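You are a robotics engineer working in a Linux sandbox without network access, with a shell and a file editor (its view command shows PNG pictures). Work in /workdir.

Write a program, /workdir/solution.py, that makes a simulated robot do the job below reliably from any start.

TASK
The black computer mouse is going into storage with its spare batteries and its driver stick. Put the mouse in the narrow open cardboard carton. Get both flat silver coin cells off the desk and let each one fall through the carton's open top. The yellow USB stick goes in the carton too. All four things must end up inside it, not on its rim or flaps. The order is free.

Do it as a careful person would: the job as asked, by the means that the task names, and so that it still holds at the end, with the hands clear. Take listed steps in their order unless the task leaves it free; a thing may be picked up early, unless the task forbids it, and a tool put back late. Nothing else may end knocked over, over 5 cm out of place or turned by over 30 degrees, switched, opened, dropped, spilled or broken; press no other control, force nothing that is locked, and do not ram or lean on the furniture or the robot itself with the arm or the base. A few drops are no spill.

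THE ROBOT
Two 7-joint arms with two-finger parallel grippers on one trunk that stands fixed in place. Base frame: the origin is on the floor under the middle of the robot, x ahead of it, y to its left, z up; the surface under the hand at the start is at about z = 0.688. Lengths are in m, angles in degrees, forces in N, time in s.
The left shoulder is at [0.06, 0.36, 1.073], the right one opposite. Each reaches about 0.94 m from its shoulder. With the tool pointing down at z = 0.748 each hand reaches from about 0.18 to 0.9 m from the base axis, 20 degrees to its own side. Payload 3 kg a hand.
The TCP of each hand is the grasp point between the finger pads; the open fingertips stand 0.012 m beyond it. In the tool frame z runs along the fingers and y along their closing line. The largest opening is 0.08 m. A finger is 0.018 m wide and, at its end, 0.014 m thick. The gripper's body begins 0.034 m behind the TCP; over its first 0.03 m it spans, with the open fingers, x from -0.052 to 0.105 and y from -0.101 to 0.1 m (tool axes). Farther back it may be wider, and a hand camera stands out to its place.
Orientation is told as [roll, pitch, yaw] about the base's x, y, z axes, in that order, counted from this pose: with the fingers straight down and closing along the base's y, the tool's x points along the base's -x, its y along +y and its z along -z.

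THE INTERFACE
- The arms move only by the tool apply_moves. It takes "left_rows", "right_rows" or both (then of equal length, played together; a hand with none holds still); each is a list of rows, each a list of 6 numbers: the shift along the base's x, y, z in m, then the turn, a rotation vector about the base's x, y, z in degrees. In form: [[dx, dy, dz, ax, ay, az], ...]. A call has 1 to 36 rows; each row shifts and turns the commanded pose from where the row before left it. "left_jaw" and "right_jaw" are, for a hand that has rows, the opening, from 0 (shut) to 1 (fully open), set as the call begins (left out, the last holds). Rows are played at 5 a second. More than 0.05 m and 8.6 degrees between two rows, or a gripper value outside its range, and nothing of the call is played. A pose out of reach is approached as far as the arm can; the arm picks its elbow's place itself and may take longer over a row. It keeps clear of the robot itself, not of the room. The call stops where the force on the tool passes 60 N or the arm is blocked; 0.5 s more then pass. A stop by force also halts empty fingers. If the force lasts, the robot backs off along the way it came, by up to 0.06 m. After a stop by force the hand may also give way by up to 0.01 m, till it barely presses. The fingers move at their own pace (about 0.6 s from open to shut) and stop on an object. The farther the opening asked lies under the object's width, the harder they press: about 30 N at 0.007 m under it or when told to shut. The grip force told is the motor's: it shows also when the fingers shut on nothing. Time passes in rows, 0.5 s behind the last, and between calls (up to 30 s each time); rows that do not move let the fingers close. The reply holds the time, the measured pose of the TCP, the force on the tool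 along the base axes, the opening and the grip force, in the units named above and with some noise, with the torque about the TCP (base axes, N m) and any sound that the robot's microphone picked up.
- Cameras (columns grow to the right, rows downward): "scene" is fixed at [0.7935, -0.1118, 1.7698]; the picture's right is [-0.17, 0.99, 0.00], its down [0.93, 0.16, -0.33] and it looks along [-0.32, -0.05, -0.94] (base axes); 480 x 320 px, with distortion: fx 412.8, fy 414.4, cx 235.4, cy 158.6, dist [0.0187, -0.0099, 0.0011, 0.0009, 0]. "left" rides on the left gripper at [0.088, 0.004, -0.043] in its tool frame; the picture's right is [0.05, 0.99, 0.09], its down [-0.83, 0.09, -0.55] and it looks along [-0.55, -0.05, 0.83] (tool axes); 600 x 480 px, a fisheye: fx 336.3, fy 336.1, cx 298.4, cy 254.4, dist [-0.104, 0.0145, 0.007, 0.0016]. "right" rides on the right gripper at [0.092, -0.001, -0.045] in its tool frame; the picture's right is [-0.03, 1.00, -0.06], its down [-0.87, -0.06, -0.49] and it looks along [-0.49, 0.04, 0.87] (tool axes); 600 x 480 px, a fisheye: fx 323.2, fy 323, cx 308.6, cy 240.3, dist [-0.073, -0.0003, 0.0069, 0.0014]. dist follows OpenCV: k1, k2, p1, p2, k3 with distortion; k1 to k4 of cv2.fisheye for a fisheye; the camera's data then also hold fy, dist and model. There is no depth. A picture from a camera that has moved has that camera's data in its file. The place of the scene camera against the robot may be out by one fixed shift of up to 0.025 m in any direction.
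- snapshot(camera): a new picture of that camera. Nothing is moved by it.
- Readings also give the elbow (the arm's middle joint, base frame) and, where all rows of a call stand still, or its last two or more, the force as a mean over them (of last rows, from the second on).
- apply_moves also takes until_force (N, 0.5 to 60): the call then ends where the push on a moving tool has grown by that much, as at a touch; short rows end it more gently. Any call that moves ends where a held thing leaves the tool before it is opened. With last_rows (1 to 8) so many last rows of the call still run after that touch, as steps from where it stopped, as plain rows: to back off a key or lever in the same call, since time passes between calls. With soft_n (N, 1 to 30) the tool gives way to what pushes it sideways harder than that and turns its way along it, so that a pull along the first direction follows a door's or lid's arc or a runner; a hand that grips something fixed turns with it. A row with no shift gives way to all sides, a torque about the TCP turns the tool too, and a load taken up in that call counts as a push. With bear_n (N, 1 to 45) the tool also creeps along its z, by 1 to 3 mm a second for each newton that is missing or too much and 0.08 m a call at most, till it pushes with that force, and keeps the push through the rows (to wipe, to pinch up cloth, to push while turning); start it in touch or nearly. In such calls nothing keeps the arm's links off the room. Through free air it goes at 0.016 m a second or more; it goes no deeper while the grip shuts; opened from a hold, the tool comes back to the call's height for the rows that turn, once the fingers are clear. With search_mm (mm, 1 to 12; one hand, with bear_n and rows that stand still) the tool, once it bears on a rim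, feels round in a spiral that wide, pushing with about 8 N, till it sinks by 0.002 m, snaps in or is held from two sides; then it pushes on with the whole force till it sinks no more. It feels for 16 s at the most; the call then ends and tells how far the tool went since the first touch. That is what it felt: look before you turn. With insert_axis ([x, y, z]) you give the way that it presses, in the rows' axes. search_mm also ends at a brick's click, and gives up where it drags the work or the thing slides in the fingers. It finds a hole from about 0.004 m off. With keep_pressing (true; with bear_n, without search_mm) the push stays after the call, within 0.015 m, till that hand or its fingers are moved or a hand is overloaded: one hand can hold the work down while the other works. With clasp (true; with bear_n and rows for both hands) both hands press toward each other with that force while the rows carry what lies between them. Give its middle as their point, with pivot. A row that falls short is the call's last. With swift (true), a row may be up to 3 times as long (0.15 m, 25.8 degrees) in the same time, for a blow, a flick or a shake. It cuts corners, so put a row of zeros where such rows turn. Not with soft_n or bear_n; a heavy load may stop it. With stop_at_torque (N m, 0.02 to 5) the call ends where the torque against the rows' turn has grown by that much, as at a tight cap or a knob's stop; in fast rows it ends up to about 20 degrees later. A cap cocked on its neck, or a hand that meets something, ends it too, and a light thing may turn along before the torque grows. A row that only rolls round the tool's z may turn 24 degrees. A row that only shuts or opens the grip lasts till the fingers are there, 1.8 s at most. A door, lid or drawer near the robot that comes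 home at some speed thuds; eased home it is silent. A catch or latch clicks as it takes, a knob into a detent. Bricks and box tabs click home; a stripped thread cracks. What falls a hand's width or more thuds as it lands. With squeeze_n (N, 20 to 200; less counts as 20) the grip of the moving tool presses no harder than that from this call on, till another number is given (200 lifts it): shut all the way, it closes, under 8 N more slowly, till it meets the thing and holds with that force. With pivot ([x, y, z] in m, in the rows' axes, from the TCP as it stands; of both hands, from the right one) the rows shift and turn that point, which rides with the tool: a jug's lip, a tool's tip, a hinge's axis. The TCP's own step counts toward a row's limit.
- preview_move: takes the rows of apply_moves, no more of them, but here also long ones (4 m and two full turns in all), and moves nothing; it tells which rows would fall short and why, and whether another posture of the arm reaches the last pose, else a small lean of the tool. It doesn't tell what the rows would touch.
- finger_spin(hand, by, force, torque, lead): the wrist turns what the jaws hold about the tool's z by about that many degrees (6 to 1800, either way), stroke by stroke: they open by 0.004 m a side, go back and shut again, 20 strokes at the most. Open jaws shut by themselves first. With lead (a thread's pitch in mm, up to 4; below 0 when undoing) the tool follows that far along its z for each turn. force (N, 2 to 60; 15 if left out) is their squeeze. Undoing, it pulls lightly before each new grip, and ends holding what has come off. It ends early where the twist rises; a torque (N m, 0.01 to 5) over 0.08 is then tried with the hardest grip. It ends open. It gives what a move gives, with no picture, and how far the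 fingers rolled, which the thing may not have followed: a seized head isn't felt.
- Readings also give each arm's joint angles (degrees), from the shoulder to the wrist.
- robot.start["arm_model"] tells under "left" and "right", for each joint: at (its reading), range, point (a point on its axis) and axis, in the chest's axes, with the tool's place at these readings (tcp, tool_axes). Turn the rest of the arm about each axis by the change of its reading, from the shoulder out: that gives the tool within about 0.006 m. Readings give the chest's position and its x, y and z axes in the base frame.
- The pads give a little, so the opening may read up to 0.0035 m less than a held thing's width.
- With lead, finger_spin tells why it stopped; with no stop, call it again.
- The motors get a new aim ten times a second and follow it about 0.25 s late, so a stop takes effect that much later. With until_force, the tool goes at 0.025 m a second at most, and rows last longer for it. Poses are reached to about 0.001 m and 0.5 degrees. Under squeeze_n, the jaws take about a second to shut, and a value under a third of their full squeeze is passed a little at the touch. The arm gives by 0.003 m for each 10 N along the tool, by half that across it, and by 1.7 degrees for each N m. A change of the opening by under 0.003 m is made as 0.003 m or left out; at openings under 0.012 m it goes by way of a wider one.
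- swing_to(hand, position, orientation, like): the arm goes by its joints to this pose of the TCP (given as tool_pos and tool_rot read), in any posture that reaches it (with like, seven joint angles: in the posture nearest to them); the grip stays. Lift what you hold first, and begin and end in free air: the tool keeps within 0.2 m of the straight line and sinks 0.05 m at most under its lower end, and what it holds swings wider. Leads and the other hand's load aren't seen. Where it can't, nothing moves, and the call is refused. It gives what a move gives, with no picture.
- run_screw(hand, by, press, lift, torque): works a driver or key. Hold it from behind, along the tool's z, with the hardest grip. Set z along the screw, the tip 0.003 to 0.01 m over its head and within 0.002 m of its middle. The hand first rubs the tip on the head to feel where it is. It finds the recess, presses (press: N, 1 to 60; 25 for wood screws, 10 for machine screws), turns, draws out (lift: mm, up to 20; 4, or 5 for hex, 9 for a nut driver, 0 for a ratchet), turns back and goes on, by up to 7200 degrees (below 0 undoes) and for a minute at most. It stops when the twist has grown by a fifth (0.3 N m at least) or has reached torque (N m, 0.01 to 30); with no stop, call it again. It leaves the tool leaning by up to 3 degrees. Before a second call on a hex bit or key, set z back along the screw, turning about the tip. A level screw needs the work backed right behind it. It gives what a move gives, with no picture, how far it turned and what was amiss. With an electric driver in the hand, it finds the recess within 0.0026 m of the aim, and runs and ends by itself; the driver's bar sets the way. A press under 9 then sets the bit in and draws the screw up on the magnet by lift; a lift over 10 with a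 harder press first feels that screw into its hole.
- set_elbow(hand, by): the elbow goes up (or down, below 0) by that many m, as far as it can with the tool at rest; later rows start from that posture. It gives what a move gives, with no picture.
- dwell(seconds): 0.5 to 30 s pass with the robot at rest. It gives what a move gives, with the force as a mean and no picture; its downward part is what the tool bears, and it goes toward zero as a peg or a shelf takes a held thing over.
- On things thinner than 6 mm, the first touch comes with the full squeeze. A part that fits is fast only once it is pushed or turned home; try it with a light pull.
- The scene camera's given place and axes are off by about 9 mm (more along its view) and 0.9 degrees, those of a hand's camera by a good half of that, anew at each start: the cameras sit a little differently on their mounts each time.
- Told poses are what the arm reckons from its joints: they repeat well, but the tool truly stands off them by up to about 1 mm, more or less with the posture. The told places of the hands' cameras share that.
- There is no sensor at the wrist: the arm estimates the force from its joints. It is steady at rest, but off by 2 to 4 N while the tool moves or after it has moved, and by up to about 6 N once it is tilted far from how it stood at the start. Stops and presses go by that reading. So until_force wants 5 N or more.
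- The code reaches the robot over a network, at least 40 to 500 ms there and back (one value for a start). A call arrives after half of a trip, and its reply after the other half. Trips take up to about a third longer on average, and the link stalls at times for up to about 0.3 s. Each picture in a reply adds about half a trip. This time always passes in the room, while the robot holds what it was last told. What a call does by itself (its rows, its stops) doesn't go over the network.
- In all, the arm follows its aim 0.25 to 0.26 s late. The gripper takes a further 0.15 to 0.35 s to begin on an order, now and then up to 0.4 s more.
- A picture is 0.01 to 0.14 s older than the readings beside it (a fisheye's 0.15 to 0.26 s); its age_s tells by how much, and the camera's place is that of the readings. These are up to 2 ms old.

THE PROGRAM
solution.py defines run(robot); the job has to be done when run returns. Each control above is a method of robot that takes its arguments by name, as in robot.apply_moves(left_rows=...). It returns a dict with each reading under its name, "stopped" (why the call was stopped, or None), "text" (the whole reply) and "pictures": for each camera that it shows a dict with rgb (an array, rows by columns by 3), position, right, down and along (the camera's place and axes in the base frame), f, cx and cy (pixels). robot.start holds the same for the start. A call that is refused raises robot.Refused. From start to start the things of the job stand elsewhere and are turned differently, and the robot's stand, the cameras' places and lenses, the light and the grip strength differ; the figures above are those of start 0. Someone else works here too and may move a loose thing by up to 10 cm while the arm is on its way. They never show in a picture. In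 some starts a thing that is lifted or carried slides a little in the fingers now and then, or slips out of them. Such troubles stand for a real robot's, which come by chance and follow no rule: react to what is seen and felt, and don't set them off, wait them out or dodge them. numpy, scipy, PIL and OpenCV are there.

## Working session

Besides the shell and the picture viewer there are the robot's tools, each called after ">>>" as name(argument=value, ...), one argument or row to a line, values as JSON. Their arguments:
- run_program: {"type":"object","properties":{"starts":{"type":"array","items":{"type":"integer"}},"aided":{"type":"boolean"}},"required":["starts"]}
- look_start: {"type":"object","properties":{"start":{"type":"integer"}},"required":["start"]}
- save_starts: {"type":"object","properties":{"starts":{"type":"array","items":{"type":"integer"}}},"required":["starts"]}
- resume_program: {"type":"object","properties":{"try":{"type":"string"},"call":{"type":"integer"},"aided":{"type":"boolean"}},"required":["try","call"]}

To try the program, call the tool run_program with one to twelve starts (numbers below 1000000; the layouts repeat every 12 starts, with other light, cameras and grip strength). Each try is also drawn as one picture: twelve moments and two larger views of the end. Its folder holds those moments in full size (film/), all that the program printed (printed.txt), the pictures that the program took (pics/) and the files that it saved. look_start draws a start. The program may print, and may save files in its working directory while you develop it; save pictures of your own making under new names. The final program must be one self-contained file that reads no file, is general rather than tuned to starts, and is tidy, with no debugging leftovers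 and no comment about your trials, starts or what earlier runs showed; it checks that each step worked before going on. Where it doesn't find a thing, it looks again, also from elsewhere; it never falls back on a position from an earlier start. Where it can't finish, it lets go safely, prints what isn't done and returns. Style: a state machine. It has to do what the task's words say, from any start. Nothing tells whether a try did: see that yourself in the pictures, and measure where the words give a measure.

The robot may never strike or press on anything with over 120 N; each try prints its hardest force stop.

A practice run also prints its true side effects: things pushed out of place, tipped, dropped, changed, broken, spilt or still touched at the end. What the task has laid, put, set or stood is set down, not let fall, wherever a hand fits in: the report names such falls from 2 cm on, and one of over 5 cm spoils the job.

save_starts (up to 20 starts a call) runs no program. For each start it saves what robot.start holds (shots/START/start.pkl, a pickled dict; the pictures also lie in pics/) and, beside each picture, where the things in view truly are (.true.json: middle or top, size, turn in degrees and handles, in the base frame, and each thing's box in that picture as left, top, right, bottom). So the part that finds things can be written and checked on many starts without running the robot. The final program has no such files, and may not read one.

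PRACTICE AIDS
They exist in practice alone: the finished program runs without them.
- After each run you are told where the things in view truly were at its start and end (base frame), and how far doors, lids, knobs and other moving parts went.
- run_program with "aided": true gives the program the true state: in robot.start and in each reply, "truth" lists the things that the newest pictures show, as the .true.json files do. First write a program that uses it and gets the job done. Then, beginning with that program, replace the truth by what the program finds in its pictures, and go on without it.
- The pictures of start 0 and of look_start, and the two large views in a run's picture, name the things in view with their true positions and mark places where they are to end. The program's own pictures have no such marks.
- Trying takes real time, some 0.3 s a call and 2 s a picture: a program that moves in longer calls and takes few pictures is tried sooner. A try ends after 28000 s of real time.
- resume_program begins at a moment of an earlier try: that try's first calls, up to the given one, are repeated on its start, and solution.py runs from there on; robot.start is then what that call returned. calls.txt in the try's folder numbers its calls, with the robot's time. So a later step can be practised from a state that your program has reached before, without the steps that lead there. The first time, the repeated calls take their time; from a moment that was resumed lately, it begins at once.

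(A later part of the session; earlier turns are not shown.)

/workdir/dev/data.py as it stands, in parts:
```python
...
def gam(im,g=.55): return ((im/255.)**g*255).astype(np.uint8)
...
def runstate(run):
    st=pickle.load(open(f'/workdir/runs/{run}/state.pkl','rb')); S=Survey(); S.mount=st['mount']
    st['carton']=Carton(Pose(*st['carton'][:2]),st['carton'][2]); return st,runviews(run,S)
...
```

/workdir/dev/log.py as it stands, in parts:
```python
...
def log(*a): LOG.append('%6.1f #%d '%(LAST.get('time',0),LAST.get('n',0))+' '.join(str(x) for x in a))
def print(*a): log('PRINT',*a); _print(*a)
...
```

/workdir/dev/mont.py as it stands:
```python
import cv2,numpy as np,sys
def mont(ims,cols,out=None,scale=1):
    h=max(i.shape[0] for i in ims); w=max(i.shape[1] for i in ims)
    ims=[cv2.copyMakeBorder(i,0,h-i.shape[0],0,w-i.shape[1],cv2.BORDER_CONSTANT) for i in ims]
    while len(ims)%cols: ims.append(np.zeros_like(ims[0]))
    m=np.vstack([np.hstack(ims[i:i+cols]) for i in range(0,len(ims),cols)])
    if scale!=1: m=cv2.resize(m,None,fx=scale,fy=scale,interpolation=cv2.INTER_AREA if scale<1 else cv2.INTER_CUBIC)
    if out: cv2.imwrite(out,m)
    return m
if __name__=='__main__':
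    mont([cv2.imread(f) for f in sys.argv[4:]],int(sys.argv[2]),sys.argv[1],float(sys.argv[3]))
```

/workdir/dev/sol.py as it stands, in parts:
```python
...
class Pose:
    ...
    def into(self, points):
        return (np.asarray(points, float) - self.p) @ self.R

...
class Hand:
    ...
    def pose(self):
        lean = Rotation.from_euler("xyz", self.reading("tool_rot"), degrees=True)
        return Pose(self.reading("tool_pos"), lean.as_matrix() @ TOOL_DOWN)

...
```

>>> run_program(
  starts=[0,7],
  aided=true,
)

```text
start 0: the program ran to its end; ended at 396 s after 194 calls; force stops 0; side effects: none; picture: runs/010_start0/film.png
truly, at the start (base frame, m): mouse middle [0.517, -0.54, 0.709], turned -86.0 degrees; open game pad carton middle [0.673, 0.11, 0.787], turned 178.0 degrees; old coin cell middle [0.497, 0.098, 0.692], turned 3.0 degrees; coin cell middle [0.57, 0.117, 0.692], turned 112.0 degrees; usb stick middle [0.577, -0.029, 0.695], turned -53.0 degrees; monitor screen middle [0.824, -0.46, 0.923], turned to -0.0 degrees (shut -4.0, open 16.0); front keyboard h key middle [0.549, -0.26, 0.715], slid to -0.0 (shut 0.0, open 0.003); front keyboard n key middle [0.532, -0.27, 0.715], slid to -0.0 (shut 0.0, open 0.003); front keyboard b key middle [0.531, -0.252, 0.715], slid to -0.0 (shut 0.0, open 0.003); front keyboard j key middle [0.55, -0.278, 0.715], slid to -0.0 (shut 0.0, open 0.003); front keyboard space key middle [0.514, -0.256, 0.716], slid to -0.0 (shut 0.0, open 0.003); front keyboard y key middle [0.567, -0.255, 0.716], slid to -0.0 (shut 0.0, open 0.003); front keyboard g key middle [0.548, -0.243, 0.715], slid to -0.0 (shut 0.0, open 0.003); front keyboard u key middle [0.568, -0.272, 0.716], slid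 to -0.0 (shut 0.0, open 0.003); front keyboard m key middle [0.533, -0.288, 0.715], slid to -0.0 (shut 0.0, open 0.003); front keyboard v key middle [0.53, -0.235, 0.715], slid to -0.0 (shut 0.0, open 0.003)
truly, at the end (base frame, m): mouse middle [0.697, 0.109, 0.741], turned -13.0 degrees; open game pad carton middle [0.674, 0.114, 0.787], turned 177.0 degrees; coin cell middle [0.62, 0.136, 0.696], turned -60.0 degrees; usb stick middle [0.668, 0.105, 0.698], turned 83.0 degrees; microphone gain knob middle [0.442, -0.658, 0.902], turned to 0.0 degrees (shut 0.0, open 240.0); microphone middle [0.442, -0.654, 0.859], turned to -0.1 degrees (shut -20.0, open 30.0); microphone light button middle [0.409, -0.688, 0.856], slid to -0.0 (shut 0.0, open 0.002); microphone mute button middle [0.411, -0.703, 0.859], slid to -0.0 (shut 0.0, open 0.002)
truly, parts that move: monitor screen turns from -4 (shut) to 16 (open) degrees: -0 at the start, -0 to -0 on the way, -0 at the end; front keyboard h key slides from 0 (shut) to 3 (open) mm: -0 at the start, -0 to -0 on the way, -0 at the end; front keyboard n key slides from 0 (shut) to 3 (open) mm: -0 at the start, -0 to -0 on the way, -0 at the end; front keyboard b key slides from 0 (shut) to 3 (open) mm: -0 at the start, -0 to -0 on the way, -0 at the end; front keyboard j key slides from 0 (shut) to 3 (open) mm: -0 at the start, -0 to -0 on the way, -0 at the end; front keyboard space key slides from 0 (shut) to 3 (open) mm: -0 at the start, -0 to -0 on the way, -0 at the end; front keyboard y key slides from 0 (shut) to 3 (open) mm: -0 at the start, -0 to -0 on the way, -0 at the end; front keyboard g key slides from 0 (shut) to 3 (open) mm: -0 at the start, -0 to -0 on the way, -0 at the end

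start 7: the program ran to its end; ended at 577 s after 330 calls; force stops 0; side effects: coin old was dropped, not set down; picture: runs/010_start7/film.png
truly, at the start (base frame, m): mouse middle [0.599, -0.653, 0.797], turned -82.0 degrees; open game pad carton middle [0.867, -0.008, 0.883], turned -14.0 degrees; old coin cell middle [0.608, 0.098, 0.778], turned -44.0 degrees; coin cell middle [0.632, -0.012, 0.778], turned 10.0 degrees; usb stick middle [0.646, -0.072, 0.781], turned 2.0 degrees; front keyboard left alt key middle [0.566, -0.262, 0.804], slid to -0.0 (shut 0.0, open 0.004); front keyboard space key middle [0.575, -0.335, 0.805], slid to -0.0 (shut 0.0, open 0.004); front keyboard system key middle [0.563, -0.237, 0.804], slid to -0.0 (shut 0.0, open 0.004); front keyboard c key middle [0.589, -0.291, 0.804], slid to -0.0 (shut 0.0, open 0.004); front keyboard x key middle [0.587, -0.271, 0.804], slid to -0.0 (shut 0.0, open 0.004); front keyboard v key middle [0.592, -0.311, 0.804], slid to -0.0 (shut 0.0, open 0.004); front keyboard z key middle [0.584, -0.252, 0.804], slid to -0.0 (shut 0.0, open 0.004); front keyboard b key middle [0.594, -0.33, 0.804], slid to -0.0 (shut 0.0, open 0.004); front keyboard left control key middle [0.559, -0.213, 0.804], slid to -0.0 (shut 0.0, open 0.004); front keyboard n key middle [0.596, -0.35, 0.804], slid to -0.0 (shut 0.0, open 0.004); front keyboard left shift key middle [0.58, -0.22, 0.804], slid to -0.0 (shut 0.0, open 0.004)
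truly, at the end (base frame, m): mouse middle [0.87, -0.036, 0.81], turned 78.0 degrees; open game pad carton middle [0.87, -0.02, 0.883], turned -12.0 degrees; old coin cell middle [0.766, -0.019, 0.778], turned -115.0 degrees; usb stick middle [0.917, -0.011, 0.783], turned 88.0 degrees
truly, parts that move: front keyboard left alt key slides from 0 (shut) to 4 (open) mm: -0 at the start, -0 to -0 on the way, -0 at the end; front keyboard space key slides from 0 (shut) to 4 (open) mm: -0 at the start, -0 to -0 on the way, -0 at the end; front keyboard system key slides from 0 (shut) to 4 (open) mm: -0 at the start, -0 to -0 on the way, -0 at the end; front keyboard c key slides from 0 (shut) to 4 (open) mm: -0 at the start, -0 to -0 on the way, -0 at the end; front keyboard x key slides from 0 (shut) to 4 (open) mm: -0 at the start, -0 to -0 on the way, -0 at the end; front keyboard v key slides from 0 (shut) to 4 (open) mm: -0 at the start, -0 to -0 on the way, -0 at the end; front keyboard z key slides from 0 (shut) to 4 (open) mm: -0 at the start, -0 to -0 on the way, -0 at the end; front keyboard b key slides from 0 (shut) to 4 (open) mm: -0 at the start, -0 to -0 on the way, -0 at the end
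pick: the coin cell slipped out of the fingers
pick: the USB stick slipped out of the fingers
pick: the left hand missed the coin cell
release: the coin cell slipped out of the fingers
release: the carton is no longer where it was
release: the coin cell slipped out of the fingers
pick: the left hand finds no free way to the coin cell
pick: the left hand finds no free way to the coin cell
pick: the left hand finds no free way to the coin cell
Not done: 1 coin cell is not in the carton.
```

```bash
cd /workdir && grep -v "swing l\|swing r\|snap" runs/010_start7/log.txt | grep "TRUE\|PRINT\|plan\|REFUS\|support\|refit\|track\|located\|left the" | cut -c1-175 | sed -e "s/array//g" -e 's/  */ /g' | sed -n 6,200p
```

```text
 72.0 #36 > plan (0, '[0.608, 0.099, 0.79][0, 0, 0]', np.float64(0.035), [25, 11, 0, 107, 0, 61, 25]) 0.1s
 95.0 #49 apply l [0.6074, 0.0988, 1.0315] [0, 0, 0] w 0.01 F [-1.2, -0.9, -0.9] stopped in row 7 (left hand): the held thing left the tool; the commanded pose is now the 
 95.0 #49 TRUE O [0.609, 0.098, 0.778] -46.0 0
 95.0 #49 PRINT pick: the coin cell slipped out of the fingers
 105.0 #57 > plan (3, '[0.646, -0.064, 0.79][0, 0, -87]', np.float64(0.033), [36, 34, 0, 74, 0, 73, -51]) 0.1s
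 132.8 #72 apply l [0.6453, -0.0634, 1.048] [0, 0, -87] w 0.0 F [0.0, 1.4, -0.9] stopped in row 8 (left hand): the held thing left the tool; the commanded pose is now the [
 132.8 #72 TRUE U [0.645, -0.07, 0.781] 3.0 90
 132.8 #72 PRINT pick: the USB stick slipped out of the fingers
 141.4 #80 > plan (38, '[0.632, -0.011, 0.793][0, -31, 7]', np.float64(0.035), [39, 10, 0, 116, -37, 38, 73]) 1.3s
 155.6 #88 TRUE U [0.647, -0.07, 0.781] 3.0 90 ('left', ([ 2., -61., 43.]), ([ 4., -60., 20.]))
 162.2 #91 PRINT pick: the left hand missed the coin cell
 176.6 #101 > plan (0, '[0.608, 0.099, 0.79][0, 0, 0]', np.float64(0.035), [25, 11, 0, 107, 0, 61, 25]) 0.1s
 201.0 #114 > plan (196, '[0.856, -0.019, 0.949][31, 8, -117]', 0.028, [26, 56, 0, 48, -9, 45, -88]) 3.4s
 206.4 #115 TRUE O [0.727, 0.049, 0.778] -100.0 0
 206.4 #115 PRINT release: the coin cell slipped out of the fingers
 214.1 #122 > plan (3, '[0.647, -0.062, 0.79][0, 0, -86]', np.float64(0.033), [36, 34, 0, 74, 0, 73, -50]) 0.1s
 242.3 #137 > plan (221, '[0.858, -0.016, 0.951][49, -28, -44]', 0.027, [31, 58, 0, 45, -55, 54, 26]) 2.4s
 249.2 #141 carton support 0.64
 255.7 #144 carton support low 0.1589591
 257.9 #145 TRUE U [0.914, -0.005, 0.783] 98.0 89
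 281.2 #160 > plan (2, '[0.632, -0.011, 0.79][0, 0, 0]', np.float64(0.035), [33, 25, 0, 88, 0, 68, 33]) 0.1s
 305.2 #173 > plan (196, '[0.856, -0.019, 0.949][31, 8, -117]', 0.028, [26, 56, 0, 48, -9, 45, -88]) 3.3s
 314.1 #177 carton support 0.42
 320.4 #180 carton support low 0.31168804
 322.7 #181 TRUE C [0.869, -0.023, 0.781] -101.0 1
 342.4 #195 > plan (9, '[0.727, 0.049, 0.791][0, -8, 0]', np.float64(0.035), [26, 29, 0, 83, -4, 61, 28]) 0.2s
 359.5 #205 TRUE O [0.726, 0.047, 0.778] -102.0 0 ('left', ([ 4., 0., 13.]), ([ 5., -1., 13.]))
 366.1 #208 > plan (194, '[0.853, -0.024, 0.951][29, 16, -112]', 0.028, [29, 60, 0, 39, -22, 54, -79]) 3.0s
 374.3 #212 carton support 0.23
 374.3 #212 PRINT release: the carton is no longer where it was
 385.3 #219 TRUE O [0.694, 0.01, 1.175] -63.0 7 ('left', ([ 4., -2., 13.]), ([ 5., -0., 13.]))
 388.4 #222 carton located 0.72 [ 0.0011 0.0011 -0.0006 -0.0079 0.3091 0.6135]
 388.4 #222 > plan (197, '[0.854, -0.023, 0.95][29, 16, -112]', 0.028, [29, 62, 0, 37, -21, 55, -79]) 3.1s
 395.6 #224 TRUE O [0.766, -0.019, 0.778] -115.0 0
 395.6 #224 PRINT release: the coin cell slipped out of the fingers
 408.4 #234 PRINT pick: the left hand finds no free way to the coin cell
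 427.1 #245 PRINT pick: the left hand finds no free way to the coin cell
 444.1 #256 PRINT pick: the left hand finds no free way to the coin cell
 471.9 #274 > plan (12, '[0.607, -0.652, 0.794][0, 0, 6]', 0.08, [30, 26, -74, 88, 25, 85, -50]) 0.1s
 482.4 #278 track [ 0.5991 -0.6507 0.777 ] 5.6 0.71 0.17
 486.0 #281 track [ 0.601 -0.6518 0.7767] 6.9 0.76 0.23
 492.0 #283 TRUE M [0.598, -0.651, 0.797] -83.0 0 ('right', ([ 8., -2., -4.]), ([12., 0., 3.]))
 494.2 #284 TRUE M [0.589, -0.651, 0.815] -85.0 1 ('right', ([12., 0., 3.]), ([14., 1., 11.]))
 510.0 #289 TRUE M [0.53, -0.172, 1.122] -24.0 38 ('right', ([14., 1., 10.]), ([13., -0., 14.]))
 518.9 #296 refit [0.4997 0.0622 1.1132] [0.012, -0.0, 0.021][0, -4, 1] 0.55
 523.9 #301 refit [0.498 0.0647 1.1122] [0.011, -0.002, 0.024][0, -7, 1] 0.56
 538.6 #310 refit [0.4989 0.0796 1.1067] [0.032, -0.001, 0.023][-21, -89, -161] 0.56
 542.8 #312 > plan (309, '[0.853, -0.018, 0.968][28, -15, -77]', 0.065, [27, 57, 0, 35, -8, 57, -44]) 0.4s
 544.8 #313 TRUE M [0.687, 0.026, 1.08] 12.0 76 ('left', ([ 6., 0., 41.]), ([ 7., -1., 44.]))
 548.7 #316 carton support 0.6
 555.9 #317 TRUE K [0.868, -0.003, 0.884] -14.0 3
 555.9 #317 TRUE C [0.869, -0.023, 0.783] -101.0 3
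 557.0 #319 carton support low 0.4778353
 559.4 #320 TRUE M [0.87, -0.036, 0.81] 78.0 120
 559.4 #320 TRUE K [0.87, -0.02, 0.883] -12.0 1
 559.4 #320 TRUE C [0.925, -0.044, 0.78] 99.0 1
 559.4 #320 TRUE U [0.917, -0.011, 0.783] 88.0 89
 576.6 #330 PRINT Not done: 1 coin cell is not in the carton.
```

View /workdir/runs/010_start7/film.png

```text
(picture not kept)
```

```bash
cd /workdir && cat > dev/lg.sh <<'E'
# lg.sh run from to : log lines of calls from..to
awk -v a=$2 -v b=$3 '{n=substr($2,2)+0; if(n>=a&&n<=b)print}' /workdir/runs/$1/log.txt | grep -v "snap\|== do_ch" | sed -e "s/array//g" -e 's/  */ /g' -e 's/stopped in row/SR/' -e 's/np.float64//' | cut -c1-${4:-150}
E
sh dev/lg.sh 010_start7 43 49; sh dev/lg.sh 010_start7 66 72; sh dev/lg.sh 010_start7 86 91;  sh dev/lg.sh 010_start7 279 290
```

```text
 81.2 #43 > find ('coin cell', [([0.6097, 0.099], 0, 0.95)]) 0.0s
 83.8 #44 apply l [0.6087, 0.0989, 0.7963] [0, 0, 0] w 0.0354 F [-0.6, -0.1, 0.3] 
 86.4 #45 apply l [0.6089, 0.0986, 0.7897] [0, 0, 0] w 0.0354 F [0.0, -0.9, 1.3] SR 10 (left hand): the force on the tool changed by as much as was as
 89.0 #46 apply l [0.6087, 0.0991, 0.7899] [0, 0, 0] w 0.0192 F [0.9, 0.2, -0.2] 
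 91.0 #47 apply l [0.6088, 0.0988, 0.8195] [0, 0, 0] w 0.0192 F [0.2, -0.3, -1.1] 
 93.2 #48 apply l [0.608, 0.0991, 0.8802] [0, 0, 0] w 0.0192 F [-1.0, 0.6, -1.3] 
 95.0 #49 apply l [0.6074, 0.0988, 1.0315] [0, 0, 0] w 0.01 F [-1.2, -0.9, -0.9] SR 7 (left hand): the held thing left the tool; the commanded pose is
 95.0 #49 TRUE O [0.609, 0.098, 0.778] -46.0 0
 95.0 #49 PRINT pick: the coin cell slipped out of the fingers
 95.0 #49 == do_recover
 118.5 #66 > find ('USB stick', [([0.6469, -0.065], 92, 0.84)]) 0.0s
 121.1 #67 apply l [0.6461, -0.0645, 0.797] [0, 0, -87] w 0.033 F [0.1, 0.1, 0.4] 
 123.9 #68 apply l [0.6466, -0.0647, 0.7898] [0, 0, -87] w 0.033 F [0.4, -0.3, 1.2] SR 11 (left hand): the force on the tool changed by as much as was
 126.5 #69 apply l [0.6465, -0.0648, 0.7898] [0, 0, -87] w 0.0181 F [-0.2, -0.2, 0.8] 
 128.6 #70 apply l [0.6469, -0.0645, 0.8201] [0, 0, -87] w 0.0181 F [0.2, -0.1, -1.8] 
 130.8 #71 apply l [0.6457, -0.064, 0.8796] [0, 0, -87] w 0.0181 F [-0.8, -0.3, -1.3] 
 132.8 #72 apply l [0.6453, -0.0634, 1.048] [0, 0, -87] w 0.0 F [0.0, 1.4, -0.9] SR 8 (left hand): the held thing left the tool; the commanded pose is
 132.8 #72 TRUE U [0.645, -0.07, 0.781] 3.0 90
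 132.8 #72 PRINT pick: the USB stick slipped out of the fingers
 132.8 #72 == do_recover
 152.7 #87 > find ('coin cell', [([0.6347, -0.0103], 0, 0.92), ([0.6687, -0.0533], 0, 0.52)]) 0.0s
 155.6 #88 apply l [0.633, -0.0108, 0.7998] [0, -31, 8] w 0.0351 F [-1.3, -2.6, 0.4] 
 155.6 #88 TRUE U [0.647, -0.07, 0.781] 3.0 90 ('left', ([ 2., -61., 43.]), ([ 4., -60., 20.]))
 157.0 #89 apply l [0.6324, -0.0109, 0.7997] [-1, -31, 8] w 0.035 F [-0.2, -0.6, -1.0] SR 4 (left hand): the force on the tool changed by as much as w
 159.8 #90 apply l [0.6323, -0.0109, 0.7995] [0, -31, 8] w 0.0002 F [0.6, -1.0, -2.1] 
 162.2 #91 apply l [0.6323, -0.0109, 0.7995] [0, -31, 8] w 0.0352 F [0.6, -1.0, -2.0] 
 162.2 #91 PRINT pick: the left hand missed the coin cell
 162.2 #91 == do_recover
 484.9 #279 apply r [0.6063, -0.6504, 0.834] [0, 0, 6] w 0.08 F [-1.2, 0.1, 1.3] 
 486.0 #281 track [ 0.601 -0.6518 0.7767] 6.9 0.76 0.23
 489.6 #282 apply r [0.6067, -0.6502, 0.7931] [0, 0, 6] w 0.08 F [-0.2, 0.5, 2.2] 
 492.0 #283 apply r [0.61, -0.6502, 0.8005] [0, 0, 6] w 0.064 F [4.9, 0.5, 11.9] 
 492.0 #283 TRUE M [0.598, -0.651, 0.797] -83.0 0 ('right', ([ 8., -2., -4.]), ([12., 0., 3.]))
 494.2 #284 apply r [0.6028, -0.6509, 0.8262] [0, 0, 5] w 0.0564 F [-1.0, 1.5, -1.8] 
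 494.2 #284 TRUE M [0.589, -0.651, 0.815] -85.0 1 ('right', ([12., 0., 3.]), ([14., 1., 11.]))
 496.5 #285 apply r [0.6068, -0.6527, 0.8935] [0, 0, 6] w 0.0564 F [-0.4, -0.1, -0.9] 
 499.8 #286 apply r [0.6067, -0.6513, 1.177] [0, 0, 6] w 0.0565 F [-0.1, 0.7, -1.7] 
 499.8 #286 == do_hand_over
 502.4 #287 apply l [0.4201, 0.3997, 1.2444] [0, 0, 10] w 0.0799 F [-0.4, -0.7, 1.1] 
 505.0 #288 swing r [0.5713, -0.4101, 1.1587] [12, -8, 33] w 0.0565 F [-0.7, -0.6, 0.6] 
 510.0 #289 swing r [0.5357, -0.1697, 1.1401] [15, -27, 59] w 0.0563 F [0.1, 1.4, 3.1] 
 510.0 #289 TRUE M [0.53, -0.172, 1.122] -24.0 38 ('right', ([14., 1., 10.]), ([13., -0., 14.]))
 512.4 #290 swing r [0.5, 0.0717, 1.121] [0, -45, 90] w 0.0563 F [-0.7, 0.0, 1.3] 
```

```bash
cd /workdir && grep -n "do_hand" runs/010_start0/log.txt; sh dev/lg.sh 010_start0 143 190 | grep -v "swing"
```

```text
175: 319.2 #154 == do_hand_over
 299.0 #144 apply r [0.5252, -0.5396, 0.8062] [0, 0, 2] w 0.08 F [0.8, 1.0, -0.5] 
 300.2 #146 track [ 0.5213 -0.5387 0.6905] 4.2 0.64 0.18
 303.1 #147 apply r [0.526, -0.5389, 0.747] [0, 0, 2] w 0.08 F [0.5, -1.1, 0.2] 
 304.4 #149 track [ 0.5216 -0.5393 0.6897] 3.9 0.75 0.21
 308.4 #150 apply r [0.5273, -0.5398, 0.7058] [0, 0, 2] w 0.08 F [-0.5, 0.3, -1.0] 
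 311.0 #151 apply r [0.5271, -0.5395, 0.7058] [0, 0, 2] w 0.064 F [-0.3, -0.1, -0.4] 
 313.4 #152 apply r [0.5265, -0.5386, 0.7472] [0, 0, 2] w 0.064 F [-0.5, -0.4, -1.5] 
 315.8 #153 apply r [0.5251, -0.5404, 0.8073] [0, 0, 2] w 0.064 F [0.8, 1.4, -2.1] 
 319.2 #154 apply r [0.5251, -0.5392, 1.0899] [0, 0, 2] w 0.0639 F [0.5, 0.7, -2.4] 
 319.2 #154 == do_hand_over
 322.0 #155 apply l [0.42, 0.4, 1.175] [0, 0, 10] w 0.0798 F [0.6, -1.0, 0.4] 
 338.0 #164 refit [0.5008 0.0669 1.0007] [0.007, 0.0, 0.016][0, 0, 0] 0.77
 341.1 #165 apply l [0.5008, 0.1318, 1.0528] [0, -45, -90] w 0.0798 F [0.3, 0.2, -1.1] 
 344.1 #169 refit [0.5011 0.0659 0.9995] [0.008, 0.0, 0.016][0, 0, -1] 0.81
 348.0 #170 apply l [0.5016, 0.0988, 1.0191] [1, -45, -90] w 0.0798 F [-1.5, -0.9, -0.6] 
 350.4 #171 apply l [0.5006, 0.1005, 1.0207] [0, -45, -90] w 0.053 F [-4.7, 3.0, 2.8] 
 352.8 #172 apply r [0.5008, 0.0743, 1.0034] [0, -45, 90] w 0.0798 F [-1.5, 1.8, 0.0] 
 355.2 #173 apply r [0.5022, 0.029, 1.0439] [0, -45, 90] w 0.0798 F [-0.7, 1.9, 2.8] 
 357.5 #174 apply r [0.5023, -0.0343, 1.108] [0, -45, 90] w 0.0798 F [-0.3, 2.7, 1.0] 
 360.5 #178 refit [0.5023 0.0609 0.9976] [0.041, 0.001, 0.003][-180, -85, 0] 0.69
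 360.5 #178 == do_release
 365.3 #180 > plan (155, '[0.673, 0.123, 0.849][0, 0, -92]', 0.062, [21, 22, 0, 98, 1, 60, -71]) 0.4s
 369.5 #183 carton support 0.77
 378.0 #184 apply l [0.6732, 0.123, 0.8475] [0, 0, -92] w 0.0529 F [-1.5, 0.9, -0.8] 
 379.2 #186 carton support low 0.53894454
 382.1 #187 apply l [0.6731, 0.123, 0.8476] [0, 0, -92] w 0.0619 F [-1.6, 1.0, -0.1] 
 382.1 #187 TRUE M [0.697, 0.109, 0.741] -13.0 105
 382.1 #187 TRUE K [0.674, 0.114, 0.787] 177.0 0 ('left', ([-13., 1., 61.]), ([-9., 1., 61.]))
 382.1 #187 TRUE O [0.667, 0.131, 0.696] 113.0 0
 382.1 #187 TRUE C [0.62, 0.136, 0.696] -60.0 180
 382.1 #187 TRUE U [0.668, 0.105, 0.698] 83.0 90
 384.6 #188 apply l [0.6726, 0.1232, 1.0096] [0, 0, -92] w 0.0619 F [-0.4, -0.5, -1.9] 
 384.6 #188 == do_verify
```

```bash
cd /workdir && cat > dev/t.py <<'E'
from data import *
for run in ('010_start7','010_start0','008_start1'):
    st,V=runstate(run)
    for v in V[:2]: print(run,v.hand,v.tool.into(v.told.p),v.tool.into(v.pose.p),v.told.R[:,2]@v.tool.R)
st,V=runstate('010_start7')
ii=[i for i,v in enumerate(V) if 150<v.r['time']<155 or 480<v.r['time']<560]; print(ii)
mont([gam(V[i].rgb[:,:,::-1],.7) for i in ii],4,'/workdir/dev/a.png',.6)
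E
python dev/t.py; cat > solution.py <<'E'
import numpy as np
def show(r):
    t=[x for x in r.get('truth',[]) if x['name']=='mouse']
    print(r['time'],r['right_tool_pos'],r['right_tool_rot'],r['right_width'],r['right_grasp_force'],r['right_wrist_force'],r['stopped'],[(x['centre'],x['tilt']) for x in t])
def run(robot):
    Z=[[0]*6]
    for sq,dz in ((30,0),(20,0),(30,-.002)):
        if dz: show(robot.apply_moves(right_rows=[[0,0,dz,0,0,0]]+Z))
        show(robot.apply_moves(right_rows=Z*6,right_jaw=0,squeeze_n=sq))
        show(robot.dwell(seconds=2))
        show(robot.apply_moves(right_rows=Z*6,right_jaw=1))
E
```

```text
010_start7 left [ 0.0879 -0.0042 -0.0475] [ 0.0828 -0.0027 -0.0497] [-0.5563  0.0229  0.8307]
010_start7 right [ 0.0931  0.0066 -0.0451] [ 0.0928  0.0045 -0.04  ] [-0.5977 -0.008   0.8017]
010_start0 left [ 0.0867  0.0034 -0.0429] [ 0.0875  0.0124 -0.0414] [-0.5543 -0.0468  0.831 ]
010_start0 right [ 0.0921 -0.0002 -0.045 ] [ 0.0921 -0.0006 -0.0432] [-0.4945  0.041   0.8682]
008_start1 left [ 0.0881 -0.0056 -0.0468] [ 0.0864 -0.0067 -0.0436] [-0.5806 -0.06    0.812 ]
008_start1 right [ 0.0842  0.0028 -0.0448] [ 0.0775  0.0042 -0.0445] [-0.5531  0.0478  0.8318]
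[21, 58, 59, 60, 61, 62, 63, 64, 65, 66, 67]
```

>>> resume_program(
  try="010_start7",
  call=282,
  aided=true,
)

```text
start 7: the program ran to its end; ended at 514 s after 10 calls; force stops 0; side effects: coin old was dropped, not set down; the hand isn't clear of mouse; picture: runs/011_start7/film.png
truly, at the start (base frame, m): mouse middle [0.599, -0.653, 0.797], turned -82.0 degrees; open game pad carton middle [0.867, -0.008, 0.883], turned -14.0 degrees; old coin cell middle [0.608, 0.098, 0.778], turned -44.0 degrees; coin cell middle [0.632, -0.012, 0.778], turned 10.0 degrees; usb stick middle [0.646, -0.072, 0.781], turned 2.0 degrees; front keyboard left alt key middle [0.566, -0.262, 0.804], slid to -0.0 (shut 0.0, open 0.004); front keyboard space key middle [0.575, -0.335, 0.805], slid to -0.0 (shut 0.0, open 0.004); front keyboard system key middle [0.563, -0.237, 0.804], slid to -0.0 (shut 0.0, open 0.004); front keyboard c key middle [0.589, -0.291, 0.804], slid to -0.0 (shut 0.0, open 0.004); front keyboard x key middle [0.587, -0.271, 0.804], slid to -0.0 (shut 0.0, open 0.004); front keyboard v key middle [0.592, -0.311, 0.804], slid to -0.0 (shut 0.0, open 0.004); front keyboard z key middle [0.584, -0.252, 0.804], slid to -0.0 (shut 0.0, open 0.004); front keyboard b key middle [0.594, -0.33, 0.804], slid to -0.0 (shut 0.0, open 0.004); front keyboard left control key middle [0.559, -0.213, 0.804], slid to -0.0 (shut 0.0, open 0.004); front keyboard n key middle [0.596, -0.35, 0.804], slid to -0.0 (shut 0.0, open 0.004); front keyboard left shift key middle [0.58, -0.22, 0.804], slid to -0.0 (shut 0.0, open 0.004)
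truly, at the end (base frame, m): mouse middle [0.596, -0.651, 0.797], turned -83.0 degrees; open game pad carton middle [0.867, -0.008, 0.883], turned -14.0 degrees; old coin cell middle [0.766, -0.019, 0.778], turned -115.0 degrees; coin cell middle [0.869, -0.023, 0.781], turned -101.0 degrees; usb stick middle [0.914, -0.005, 0.783], turned 98.0 degrees; mouse right button middle [0.635, -0.662, 0.803], slid to -0.0 (shut 0.0, open 0.002); mouse left button middle [0.632, -0.63, 0.803], slid to -0.0 (shut 0.0, open 0.002); front keyboard right arrow key middle [0.6, -0.549, 0.804], slid to -0.0 (shut 0.0, open 0.004); front keyboard page down key middle [0.659, -0.541, 0.804], slid to -0.0 (shut 0.0, open 0.004); front keyboard down arrow key middle [0.598, -0.529, 0.804], slid to -0.0 (shut 0.0, open 0.004); front keyboard up arrow key middle [0.618, -0.526, 0.804], slid to -0.0 (shut 0.0, open 0.004); front keyboard page up key middle [0.679, -0.539, 0.805], slid to -0.0 (shut 0.0, open 0.004); front keyboard end key middle [0.657, -0.522, 0.804], slid to -0.0 (shut 0.0, open 0.004); front keyboard left arrow key middle [0.596, -0.509, 0.804], slid to -0.0 (shut 0.0, open 0.004); front keyboard pause key middle [0.698, -0.536, 0.805], slid to -0.0 (shut 0.0, open 0.004); grey game pad right stick middle [0.752, -0.662, 0.831], turned to -0.0 degrees (shut -22.0, open 22.0)
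truly, parts that move: front keyboard left alt key slides from 0 (shut) to 4 (open) mm: -0 at the start, -0 to -0 on the way, -0 at the end; front keyboard space key slides from 0 (shut) to 4 (open) mm: -0 at the start, -0 to -0 on the way, -0 at the end; front keyboard system key slides from 0 (shut) to 4 (open) mm: -0 at the start, -0 to -0 on the way, -0 at the end; front keyboard c key slides from 0 (shut) to 4 (open) mm: -0 at the start, -0 to -0 on the way, -0 at the end; front keyboard x key slides from 0 (shut) to 4 (open) mm: -0 at the start, -0 to -0 on the way, -0 at the end; front keyboard v key slides from 0 (shut) to 4 (open) mm: -0 at the start, -0 to -0 on the way, -0 at the end; front keyboard z key slides from 0 (shut) to 4 (open) mm: -0 at the start, -0 to -0 on the way, -0 at the end; front keyboard b key slides from 0 (shut) to 4 (open) mm: -0 at the start, -0 to -0 on the way, -0 at the end
492.0 [0.61, -0.6501, 0.8005] [-0.3, -0.5, 6.0] 0.064 28.0 [5.0, 0.5, 12.0] None [([0.598, -0.651, 0.797], 0)]
494.6 [0.6098, -0.6501, 0.8005] [-0.3, -0.5, 6.0] 0.064 27.1 [4.2, 0.6, 12.0] None [([0.598, -0.651, 0.797], 0)]
497.3 [0.6099, -0.6503, 0.8003] [-0.4, -0.7, 6.1] 0.0795 0.0 [0.0, 0.4, 0.7] None [([0.598, -0.651, 0.797], 0)]
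499.9 [0.6116, -0.65, 0.8041] [-0.4, -0.7, 6.2] 0.0602 14.8 [1.8, -0.3, 5.5] None [([0.597, -0.651, 0.797], 0)]
502.5 [0.6115, -0.65, 0.8041] [-0.4, -0.7, 6.2] 0.0602 15.2 [1.4, -0.2, 5.5] None [([0.597, -0.651, 0.797], 0)]
505.2 [0.6116, -0.6502, 0.8038] [-0.5, -0.6, 6.3] 0.0799 0.1 [0.7, 0.9, -0.5] None [([0.597, -0.651, 0.797], 0)]
506.2 [0.6062, -0.6506, 0.7911] [-0.2, 0.0, 5.8] 0.0799 0.0 [0.0, 0.1, 1.0] None [([0.597, -0.651, 0.797], 0)]
508.4 [0.6095, -0.6503, 0.7988] [0.1, -0.3, 5.9] 0.0649 27.5 [4.3, 1.7, 12.3] None [([0.597, -0.651, 0.797], 0)]
511.0 [0.6093, -0.6504, 0.7988] [0.1, -0.3, 5.9] 0.0649 27.4 [3.7, 1.7, 12.3] None [([0.596, -0.651, 0.797], 0)]
513.7 [0.6096, -0.6506, 0.7985] [0.1, -0.3, 5.9] 0.08 0.0 [-0.2, 0.3, 0.9] None [([0.596, -0.651, 0.797], 0)]
```

View /workdir/dev/a.png

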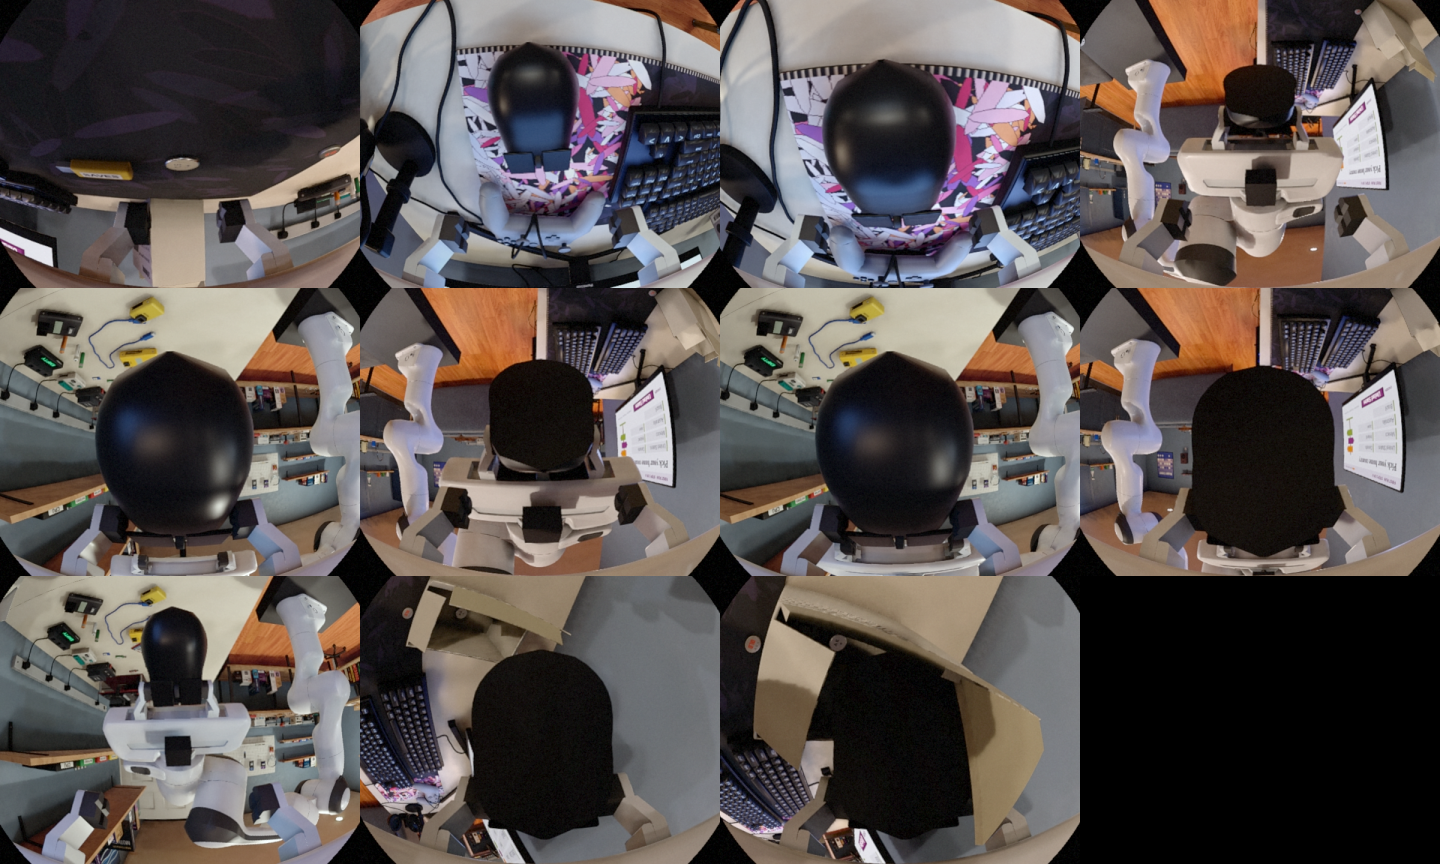

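```bash
cd /workdir && cat > solution.py <<'E'
import numpy as np
def run(robot):
    Z=[[0]*6]; r=robot.apply_moves(right_rows=Z)
    def rel(r):
        t=[x for x in r['truth'] if x['name']=='mouse'][0]; a=np.radians(t['yaw']+90); u=np.array([np.cos(a),np.sin(a),0]); c=np.r_[t['centre'][:2],.777]
        return c,u,t
    print(rel(r)[2])
    for x,zt in ((.035,.0005),(.028,.0005),(.02,.0005),(.012,.0005),(.004,.0005),(-.006,.0005),(-.016,.0005),(.02,.003),(.028,.003),(.028,.007)):
        c,u,t=rel(r)
        for k in range(2):
            r=robot.apply_moves(right_rows=[[0,0,.0002,0,0,0]]+Z)
            d=c+x*u+[0,0,.0124+zt]-np.array(r['right_tool_pos'])
            r=robot.apply_moves(right_rows=[list(d/3)+[0,0,0]]*3+Z)
        p0=np.array(r['right_tool_pos']); f0=np.array(r['right_wrist_force'])
        r=robot.apply_moves(right_rows=Z*6,right_jaw=0,squeeze_n=30)
        c2,u2,_=rel(r); p=np.array(r['right_tool_pos'])
        print('x %.1f ztip %.1f -> x %.1f ztip %.1f w %.1f F %s'%(1e3*(p0-c)@u,1e3*(p0[2]-.7894),1e3*(p-c2)@u2,1e3*(p[2]-.7894),1e3*r['right_width'],np.round(r['right_wrist_force']-f0,1)))
        r=robot.apply_moves(right_rows=Z*6,right_jaw=1)
E
```

```text
(no output)
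```

>>> resume_program(
  try="010_start7",
  call=282,
  aided=true,
)

```text
start 7: the program ran to its end; ended at 586 s after 61 calls; force stops 0; side effects: coin old was dropped, not set down; the hand isn't clear of mouse; picture: runs/012_start7/film.png
truly, at the start (base frame, m): mouse middle [0.599, -0.653, 0.797], turned -82.0 degrees; open game pad carton middle [0.867, -0.008, 0.883], turned -14.0 degrees; old coin cell middle [0.608, 0.098, 0.778], turned -44.0 degrees; coin cell middle [0.632, -0.012, 0.778], turned 10.0 degrees; usb stick middle [0.646, -0.072, 0.781], turned 2.0 degrees; front keyboard left alt key middle [0.566, -0.262, 0.804], slid to -0.0 (shut 0.0, open 0.004); front keyboard space key middle [0.575, -0.335, 0.805], slid to -0.0 (shut 0.0, open 0.004); front keyboard system key middle [0.563, -0.237, 0.804], slid to -0.0 (shut 0.0, open 0.004); front keyboard c key middle [0.589, -0.291, 0.804], slid to -0.0 (shut 0.0, open 0.004); front keyboard x key middle [0.587, -0.271, 0.804], slid to -0.0 (shut 0.0, open 0.004); front keyboard v key middle [0.592, -0.311, 0.804], slid to -0.0 (shut 0.0, open 0.004); front keyboard z key middle [0.584, -0.252, 0.804], slid to -0.0 (shut 0.0, open 0.004); front keyboard b key middle [0.594, -0.33, 0.804], slid to -0.0 (shut 0.0, open 0.004); front keyboard left control key middle [0.559, -0.213, 0.804], slid to -0.0 (shut 0.0, open 0.004); front keyboard n key middle [0.596, -0.35, 0.804], slid to -0.0 (shut 0.0, open 0.004); front keyboard left shift key middle [0.58, -0.22, 0.804], slid to -0.0 (shut 0.0, open 0.004)
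truly, at the end (base frame, m): mouse middle [0.589, -0.647, 0.797], turned -84.0 degrees; open game pad carton middle [0.867, -0.008, 0.883], turned -14.0 degrees; old coin cell middle [0.766, -0.02, 0.778], turned -115.0 degrees; coin cell middle [0.869, -0.023, 0.781], turned -101.0 degrees; usb stick middle [0.914, -0.005, 0.783], turned 98.0 degrees; mouse left button middle [0.625, -0.627, 0.803], slid to -0.0 (shut 0.0, open 0.002); mouse right button middle [0.628, -0.659, 0.803], slid to -0.0 (shut 0.0, open 0.002); front keyboard right arrow key middle [0.6, -0.549, 0.804], slid to -0.0 (shut 0.0, open 0.004); front keyboard page down key middle [0.659, -0.541, 0.804], slid to -0.0 (shut 0.0, open 0.004); front keyboard down arrow key middle [0.598, -0.529, 0.804], slid to -0.0 (shut 0.0, open 0.004); front keyboard up arrow key middle [0.617, -0.527, 0.804], slid to -0.0 (shut 0.0, open 0.004); front keyboard page up key middle [0.679, -0.539, 0.805], slid to -0.0 (shut 0.0, open 0.004); front keyboard end key middle [0.657, -0.522, 0.804], slid to -0.0 (shut 0.0, open 0.004); front keyboard pause key middle [0.698, -0.537, 0.805], slid to -0.0 (shut 0.0, open 0.004); grey game pad right stick middle [0.752, -0.662, 0.831], turned to -0.0 degrees (shut -22.0, open 22.0); front keyboard left arrow key middle [0.595, -0.509, 0.804], slid to -0.0 (shut 0.0, open 0.004)
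truly, parts that move: front keyboard left alt key slides from 0 (shut) to 4 (open) mm: -0 at the start, -0 to -0 on the way, -0 at the end; front keyboard space key slides from 0 (shut) to 4 (open) mm: -0 at the start, -0 to -0 on the way, -0 at the end; front keyboard system key slides from 0 (shut) to 4 (open) mm: -0 at the start, -0 to -0 on the way, -0 at the end; front keyboard c key slides from 0 (shut) to 4 (open) mm: -0 at the start, -0 to -0 on the way, -0 at the end; front keyboard x key slides from 0 (shut) to 4 (open) mm: -0 at the start, -0 to -0 on the way, -0 at the end; front keyboard v key slides from 0 (shut) to 4 (open) mm: -0 at the start, -0 to -0 on the way, -0 at the end; front keyboard z key slides from 0 (shut) to 4 (open) mm: -0 at the start, -0 to -0 on the way, -0 at the end; front keyboard b key slides from 0 (shut) to 4 (open) mm: -0 at the start, -0 to -0 on the way, -0 at the end
{'name': 'mouse', 'centre': [0.599, -0.653, 0.797], 'size': [0.08, 0.123, 0.041], 'yaw': -82.0, 'tilt': 0, 'foot_top_z': [0.777, 0.818]}
x 35.3 ztip 1.0 -> x 39.6 ztip 6.6 w 56.6 F [ 3.3  2.2 11.6]
x 27.9 ztip 0.7 -> x 33.1 ztip 8.6 w 57.3 F [ 3.6  0.4 12.3]
x 19.5 ztip 0.8 -> x 22.9 ztip 7.2 w 62.8 F [1.4 1.2 9.9]
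x 12.4 ztip 0.6 -> x 16.1 ztip 8.5 w 64.3 F [ 1.7  0.5 12.9]
x 4.0 ztip 0.0 -> x 7.3 ztip 7.5 w 68.8 F [ 5.   1.  10.1]
x -5.6 ztip 1.2 -> x -5.6 ztip 2.0 w 77.0 F [-0.5  0.9  1.9]
x -16.6 ztip 0.6 -> x -16.3 ztip 2.2 w 77.1 F [-0.7  1.   2.5]
x 20.1 ztip 2.7 -> x 23.7 ztip 9.8 w 60.2 F [ 6.7  0.5 10.1]
x 28.2 ztip 3.2 -> x 32.7 ztip 10.0 w 56.6 F [ 4.8  1.7 12.9]
x 27.4 ztip 7.2 -> x 30.3 ztip 11.4 w 56.6 F [-1.1  3.2  8. ]
```

```bash
cd /workdir && cat > solution.py <<'E'
import numpy as np
def run(robot):
    Z=[[0]*6]; r=robot.apply_moves(right_rows=Z)
    def rel(r):
        t=[x for x in r['truth'] if x['name']=='mouse'][0]; a=np.radians(t['yaw']+90); u=np.array([np.cos(a),np.sin(a),0]); c=np.r_[t['centre'][:2],t['foot_top_z'][0]]
        return c,u,t
    s=rel(r)[2]['size'][1]/.11; print(s)
    for x,zt in ((-.016,.003),(-.016,.007),(-.016,.011),(-.016,.015),(-.016,.02),(-.006,.003),(-.006,.008),(0,.003),(.006,.003),(.006,.008),(.015,.003),(.025,.003)):
        c,u,t=rel(r)
        for k in range(2):
            r=robot.apply_moves(right_rows=[[0,0,.0002,0,0,0]]+Z)
            d=c+x*s*u+[0,0,.0124+zt]-np.array(r['right_tool_pos'])
            r=robot.apply_moves(right_rows=[list(d/3)+[0,0,0]]*3+Z)
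        p0=np.array(r['right_tool_pos']); f0=np.array(r['right_wrist_force'])
        r=robot.apply_moves(right_rows=Z*6,right_jaw=0,squeeze_n=30)
        c2,u2,_=rel(r); p=np.array(r['right_tool_pos'])
        print('x %.1f ztip %.1f -> x %.1f ztip %.1f w %.1f F %s'%(1e3*(p0-c)@u,1e3*(p0[2]-c[2]-.0124),1e3*(p-c2)@u2,1e3*(p[2]-c[2]-.0124),1e3*r['right_width'],np.round(r['right_wrist_force']-f0,1)))
        r=robot.apply_moves(right_rows=Z*6,right_jaw=1)
E
```

```text
(no output)
```

>>> resume_program(
  try="010_start7",
  call=282,
  aided=true,
)

```text
start 7: the program ran to its end; ended at 607 s after 73 calls; force stops 0; side effects: coin old was dropped, not set down; the hand isn't clear of mouse; picture: runs/013_start7/film.png
truly, at the start (base frame, m): mouse middle [0.599, -0.653, 0.797], turned -82.0 degrees; open game pad carton middle [0.867, -0.008, 0.883], turned -14.0 degrees; old coin cell middle [0.608, 0.098, 0.778], turned -44.0 degrees; coin cell middle [0.632, -0.012, 0.778], turned 10.0 degrees; usb stick middle [0.646, -0.072, 0.781], turned 2.0 degrees; front keyboard left alt key middle [0.566, -0.262, 0.804], slid to -0.0 (shut 0.0, open 0.004); front keyboard space key middle [0.575, -0.335, 0.805], slid to -0.0 (shut 0.0, open 0.004); front keyboard system key middle [0.563, -0.237, 0.804], slid to -0.0 (shut 0.0, open 0.004); front keyboard c key middle [0.589, -0.291, 0.804], slid to -0.0 (shut 0.0, open 0.004); front keyboard x key middle [0.587, -0.271, 0.804], slid to -0.0 (shut 0.0, open 0.004); front keyboard v key middle [0.592, -0.311, 0.804], slid to -0.0 (shut 0.0, open 0.004); front keyboard z key middle [0.584, -0.252, 0.804], slid to -0.0 (shut 0.0, open 0.004); front keyboard b key middle [0.594, -0.33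, 0.804], slid to -0.0 (shut 0.0, open 0.004); front keyboard left control key middle [0.559, -0.213, 0.804], slid to -0.0 (shut 0.0, open 0.004); front keyboard n key middle [0.596, -0.35, 0.804], slid to -0.0 (shut 0.0, open 0.004); front keyboard left shift key middle [0.58, -0.22, 0.804], slid to -0.0 (shut 0.0, open 0.004)
truly, at the end (base frame, m): mouse middle [0.596, -0.647, 0.797], turned -84.0 degrees; open game pad carton middle [0.867, -0.008, 0.883], turned -14.0 degrees; old coin cell middle [0.766, -0.02, 0.778], turned -115.0 degrees; coin cell middle [0.869, -0.023, 0.781], turned -101.0 degrees; usb stick middle [0.914, -0.005, 0.783], turned 98.0 degrees; mouse left button middle [0.632, -0.627, 0.803], slid to -0.0 (shut 0.0, open 0.002); mouse right button middle [0.635, -0.659, 0.803], slid to -0.0 (shut 0.0, open 0.002); front keyboard right arrow key middle [0.601, -0.549, 0.804], slid to -0.0 (shut 0.0, open 0.004); front keyboard page down key middle [0.659, -0.541, 0.804], slid to -0.0 (shut 0.0, open 0.004); front keyboard page up key middle [0.679, -0.539, 0.805], slid to -0.0 (shut 0.0, open 0.004); front keyboard up arrow key middle [0.618, -0.527, 0.804], slid to -0.0 (shut 0.0, open 0.004); front keyboard down arrow key middle [0.598, -0.529, 0.804], slid to -0.0 (shut 0.0, open 0.004); front keyboard end key middle [0.657, -0.522, 0.804], slid to -0.0 (shut 0.0, open 0.004); front keyboard pause key middle [0.699, -0.537, 0.805], slid to -0.0 (shut 0.0, open 0.004); grey game pad right stick middle [0.752, -0.662, 0.831], turned to -0.0 degrees (shut -22.0, open 22.0); game pad middle [0.749, -0.64, 0.815], turned -96.0 degrees
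truly, parts that move: front keyboard left alt key slides from 0 (shut) to 4 (open) mm: -0 at the start, -0 to -0 on the way, -0 at the end; front keyboard space key slides from 0 (shut) to 4 (open) mm: -0 at the start, -0 to -0 on the way, -0 at the end; front keyboard system key slides from 0 (shut) to 4 (open) mm: -0 at the start, -0 to -0 on the way, -0 at the end; front keyboard c key slides from 0 (shut) to 4 (open) mm: -0 at the start, -0 to -0 on the way, -0 at the end; front keyboard x key slides from 0 (shut) to 4 (open) mm: -0 at the start, -0 to -0 on the way, -0 at the end; front keyboard v key slides from 0 (shut) to 4 (open) mm: -0 at the start, -0 to -0 on the way, -0 at the end; front keyboard z key slides from 0 (shut) to 4 (open) mm: -0 at the start, -0 to -0 on the way, -0 at the end; front keyboard b key slides from 0 (shut) to 4 (open) mm: -0 at the start, -0 to -0 on the way, -0 at the end
1.1181818181818182
x -17.5 ztip 3.7 -> x -17.3 ztip 5.8 w 74.6 F [-0.6  1.6  4. ]
x -17.3 ztip 7.9 -> x -16.7 ztip 9.3 w 72.2 F [ 0.5 -1.1  3.2]
x -17.6 ztip 11.1 -> x -17.2 ztip 16.3 w 66.5 F [-0.8  1.1 10.8]
x -17.6 ztip 15.0 -> x -17.1 ztip 20.3 w 63.6 F [-0.5  0.2  9.5]
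x -17.7 ztip 20.1 -> x -17.3 ztip 24.5 w 60.1 F [-0.1  2.   6.4]
x -6.0 ztip 3.2 -> x -7.7 ztip 7.1 w 73.3 F [ 0.9 -0.8  6.5]
x -6.7 ztip 7.9 -> x -6.9 ztip 11.6 w 69.8 F [-0.9  0.6  8.9]
x -0.3 ztip 3.3 -> x 2.4 ztip 9.0 w 69.5 F [ 2.6  3.5 10.5]
x 6.7 ztip 2.9 -> x 10.4 ztip 9.8 w 65.8 F [ 3.6  1.4 11.6]
x 6.7 ztip 8.1 -> x 11.1 ztip 15.5 w 60.4 F [ 5.4  3.6 12.2]
x 16.7 ztip 3.0 -> x 20.2 ztip 9.8 w 61.5 F [6.  0.  8.8]
x 27.8 ztip 3.5 -> x 32.4 ztip 9.9 w 56.6 F [ 3.9  0.4 10.6]
```

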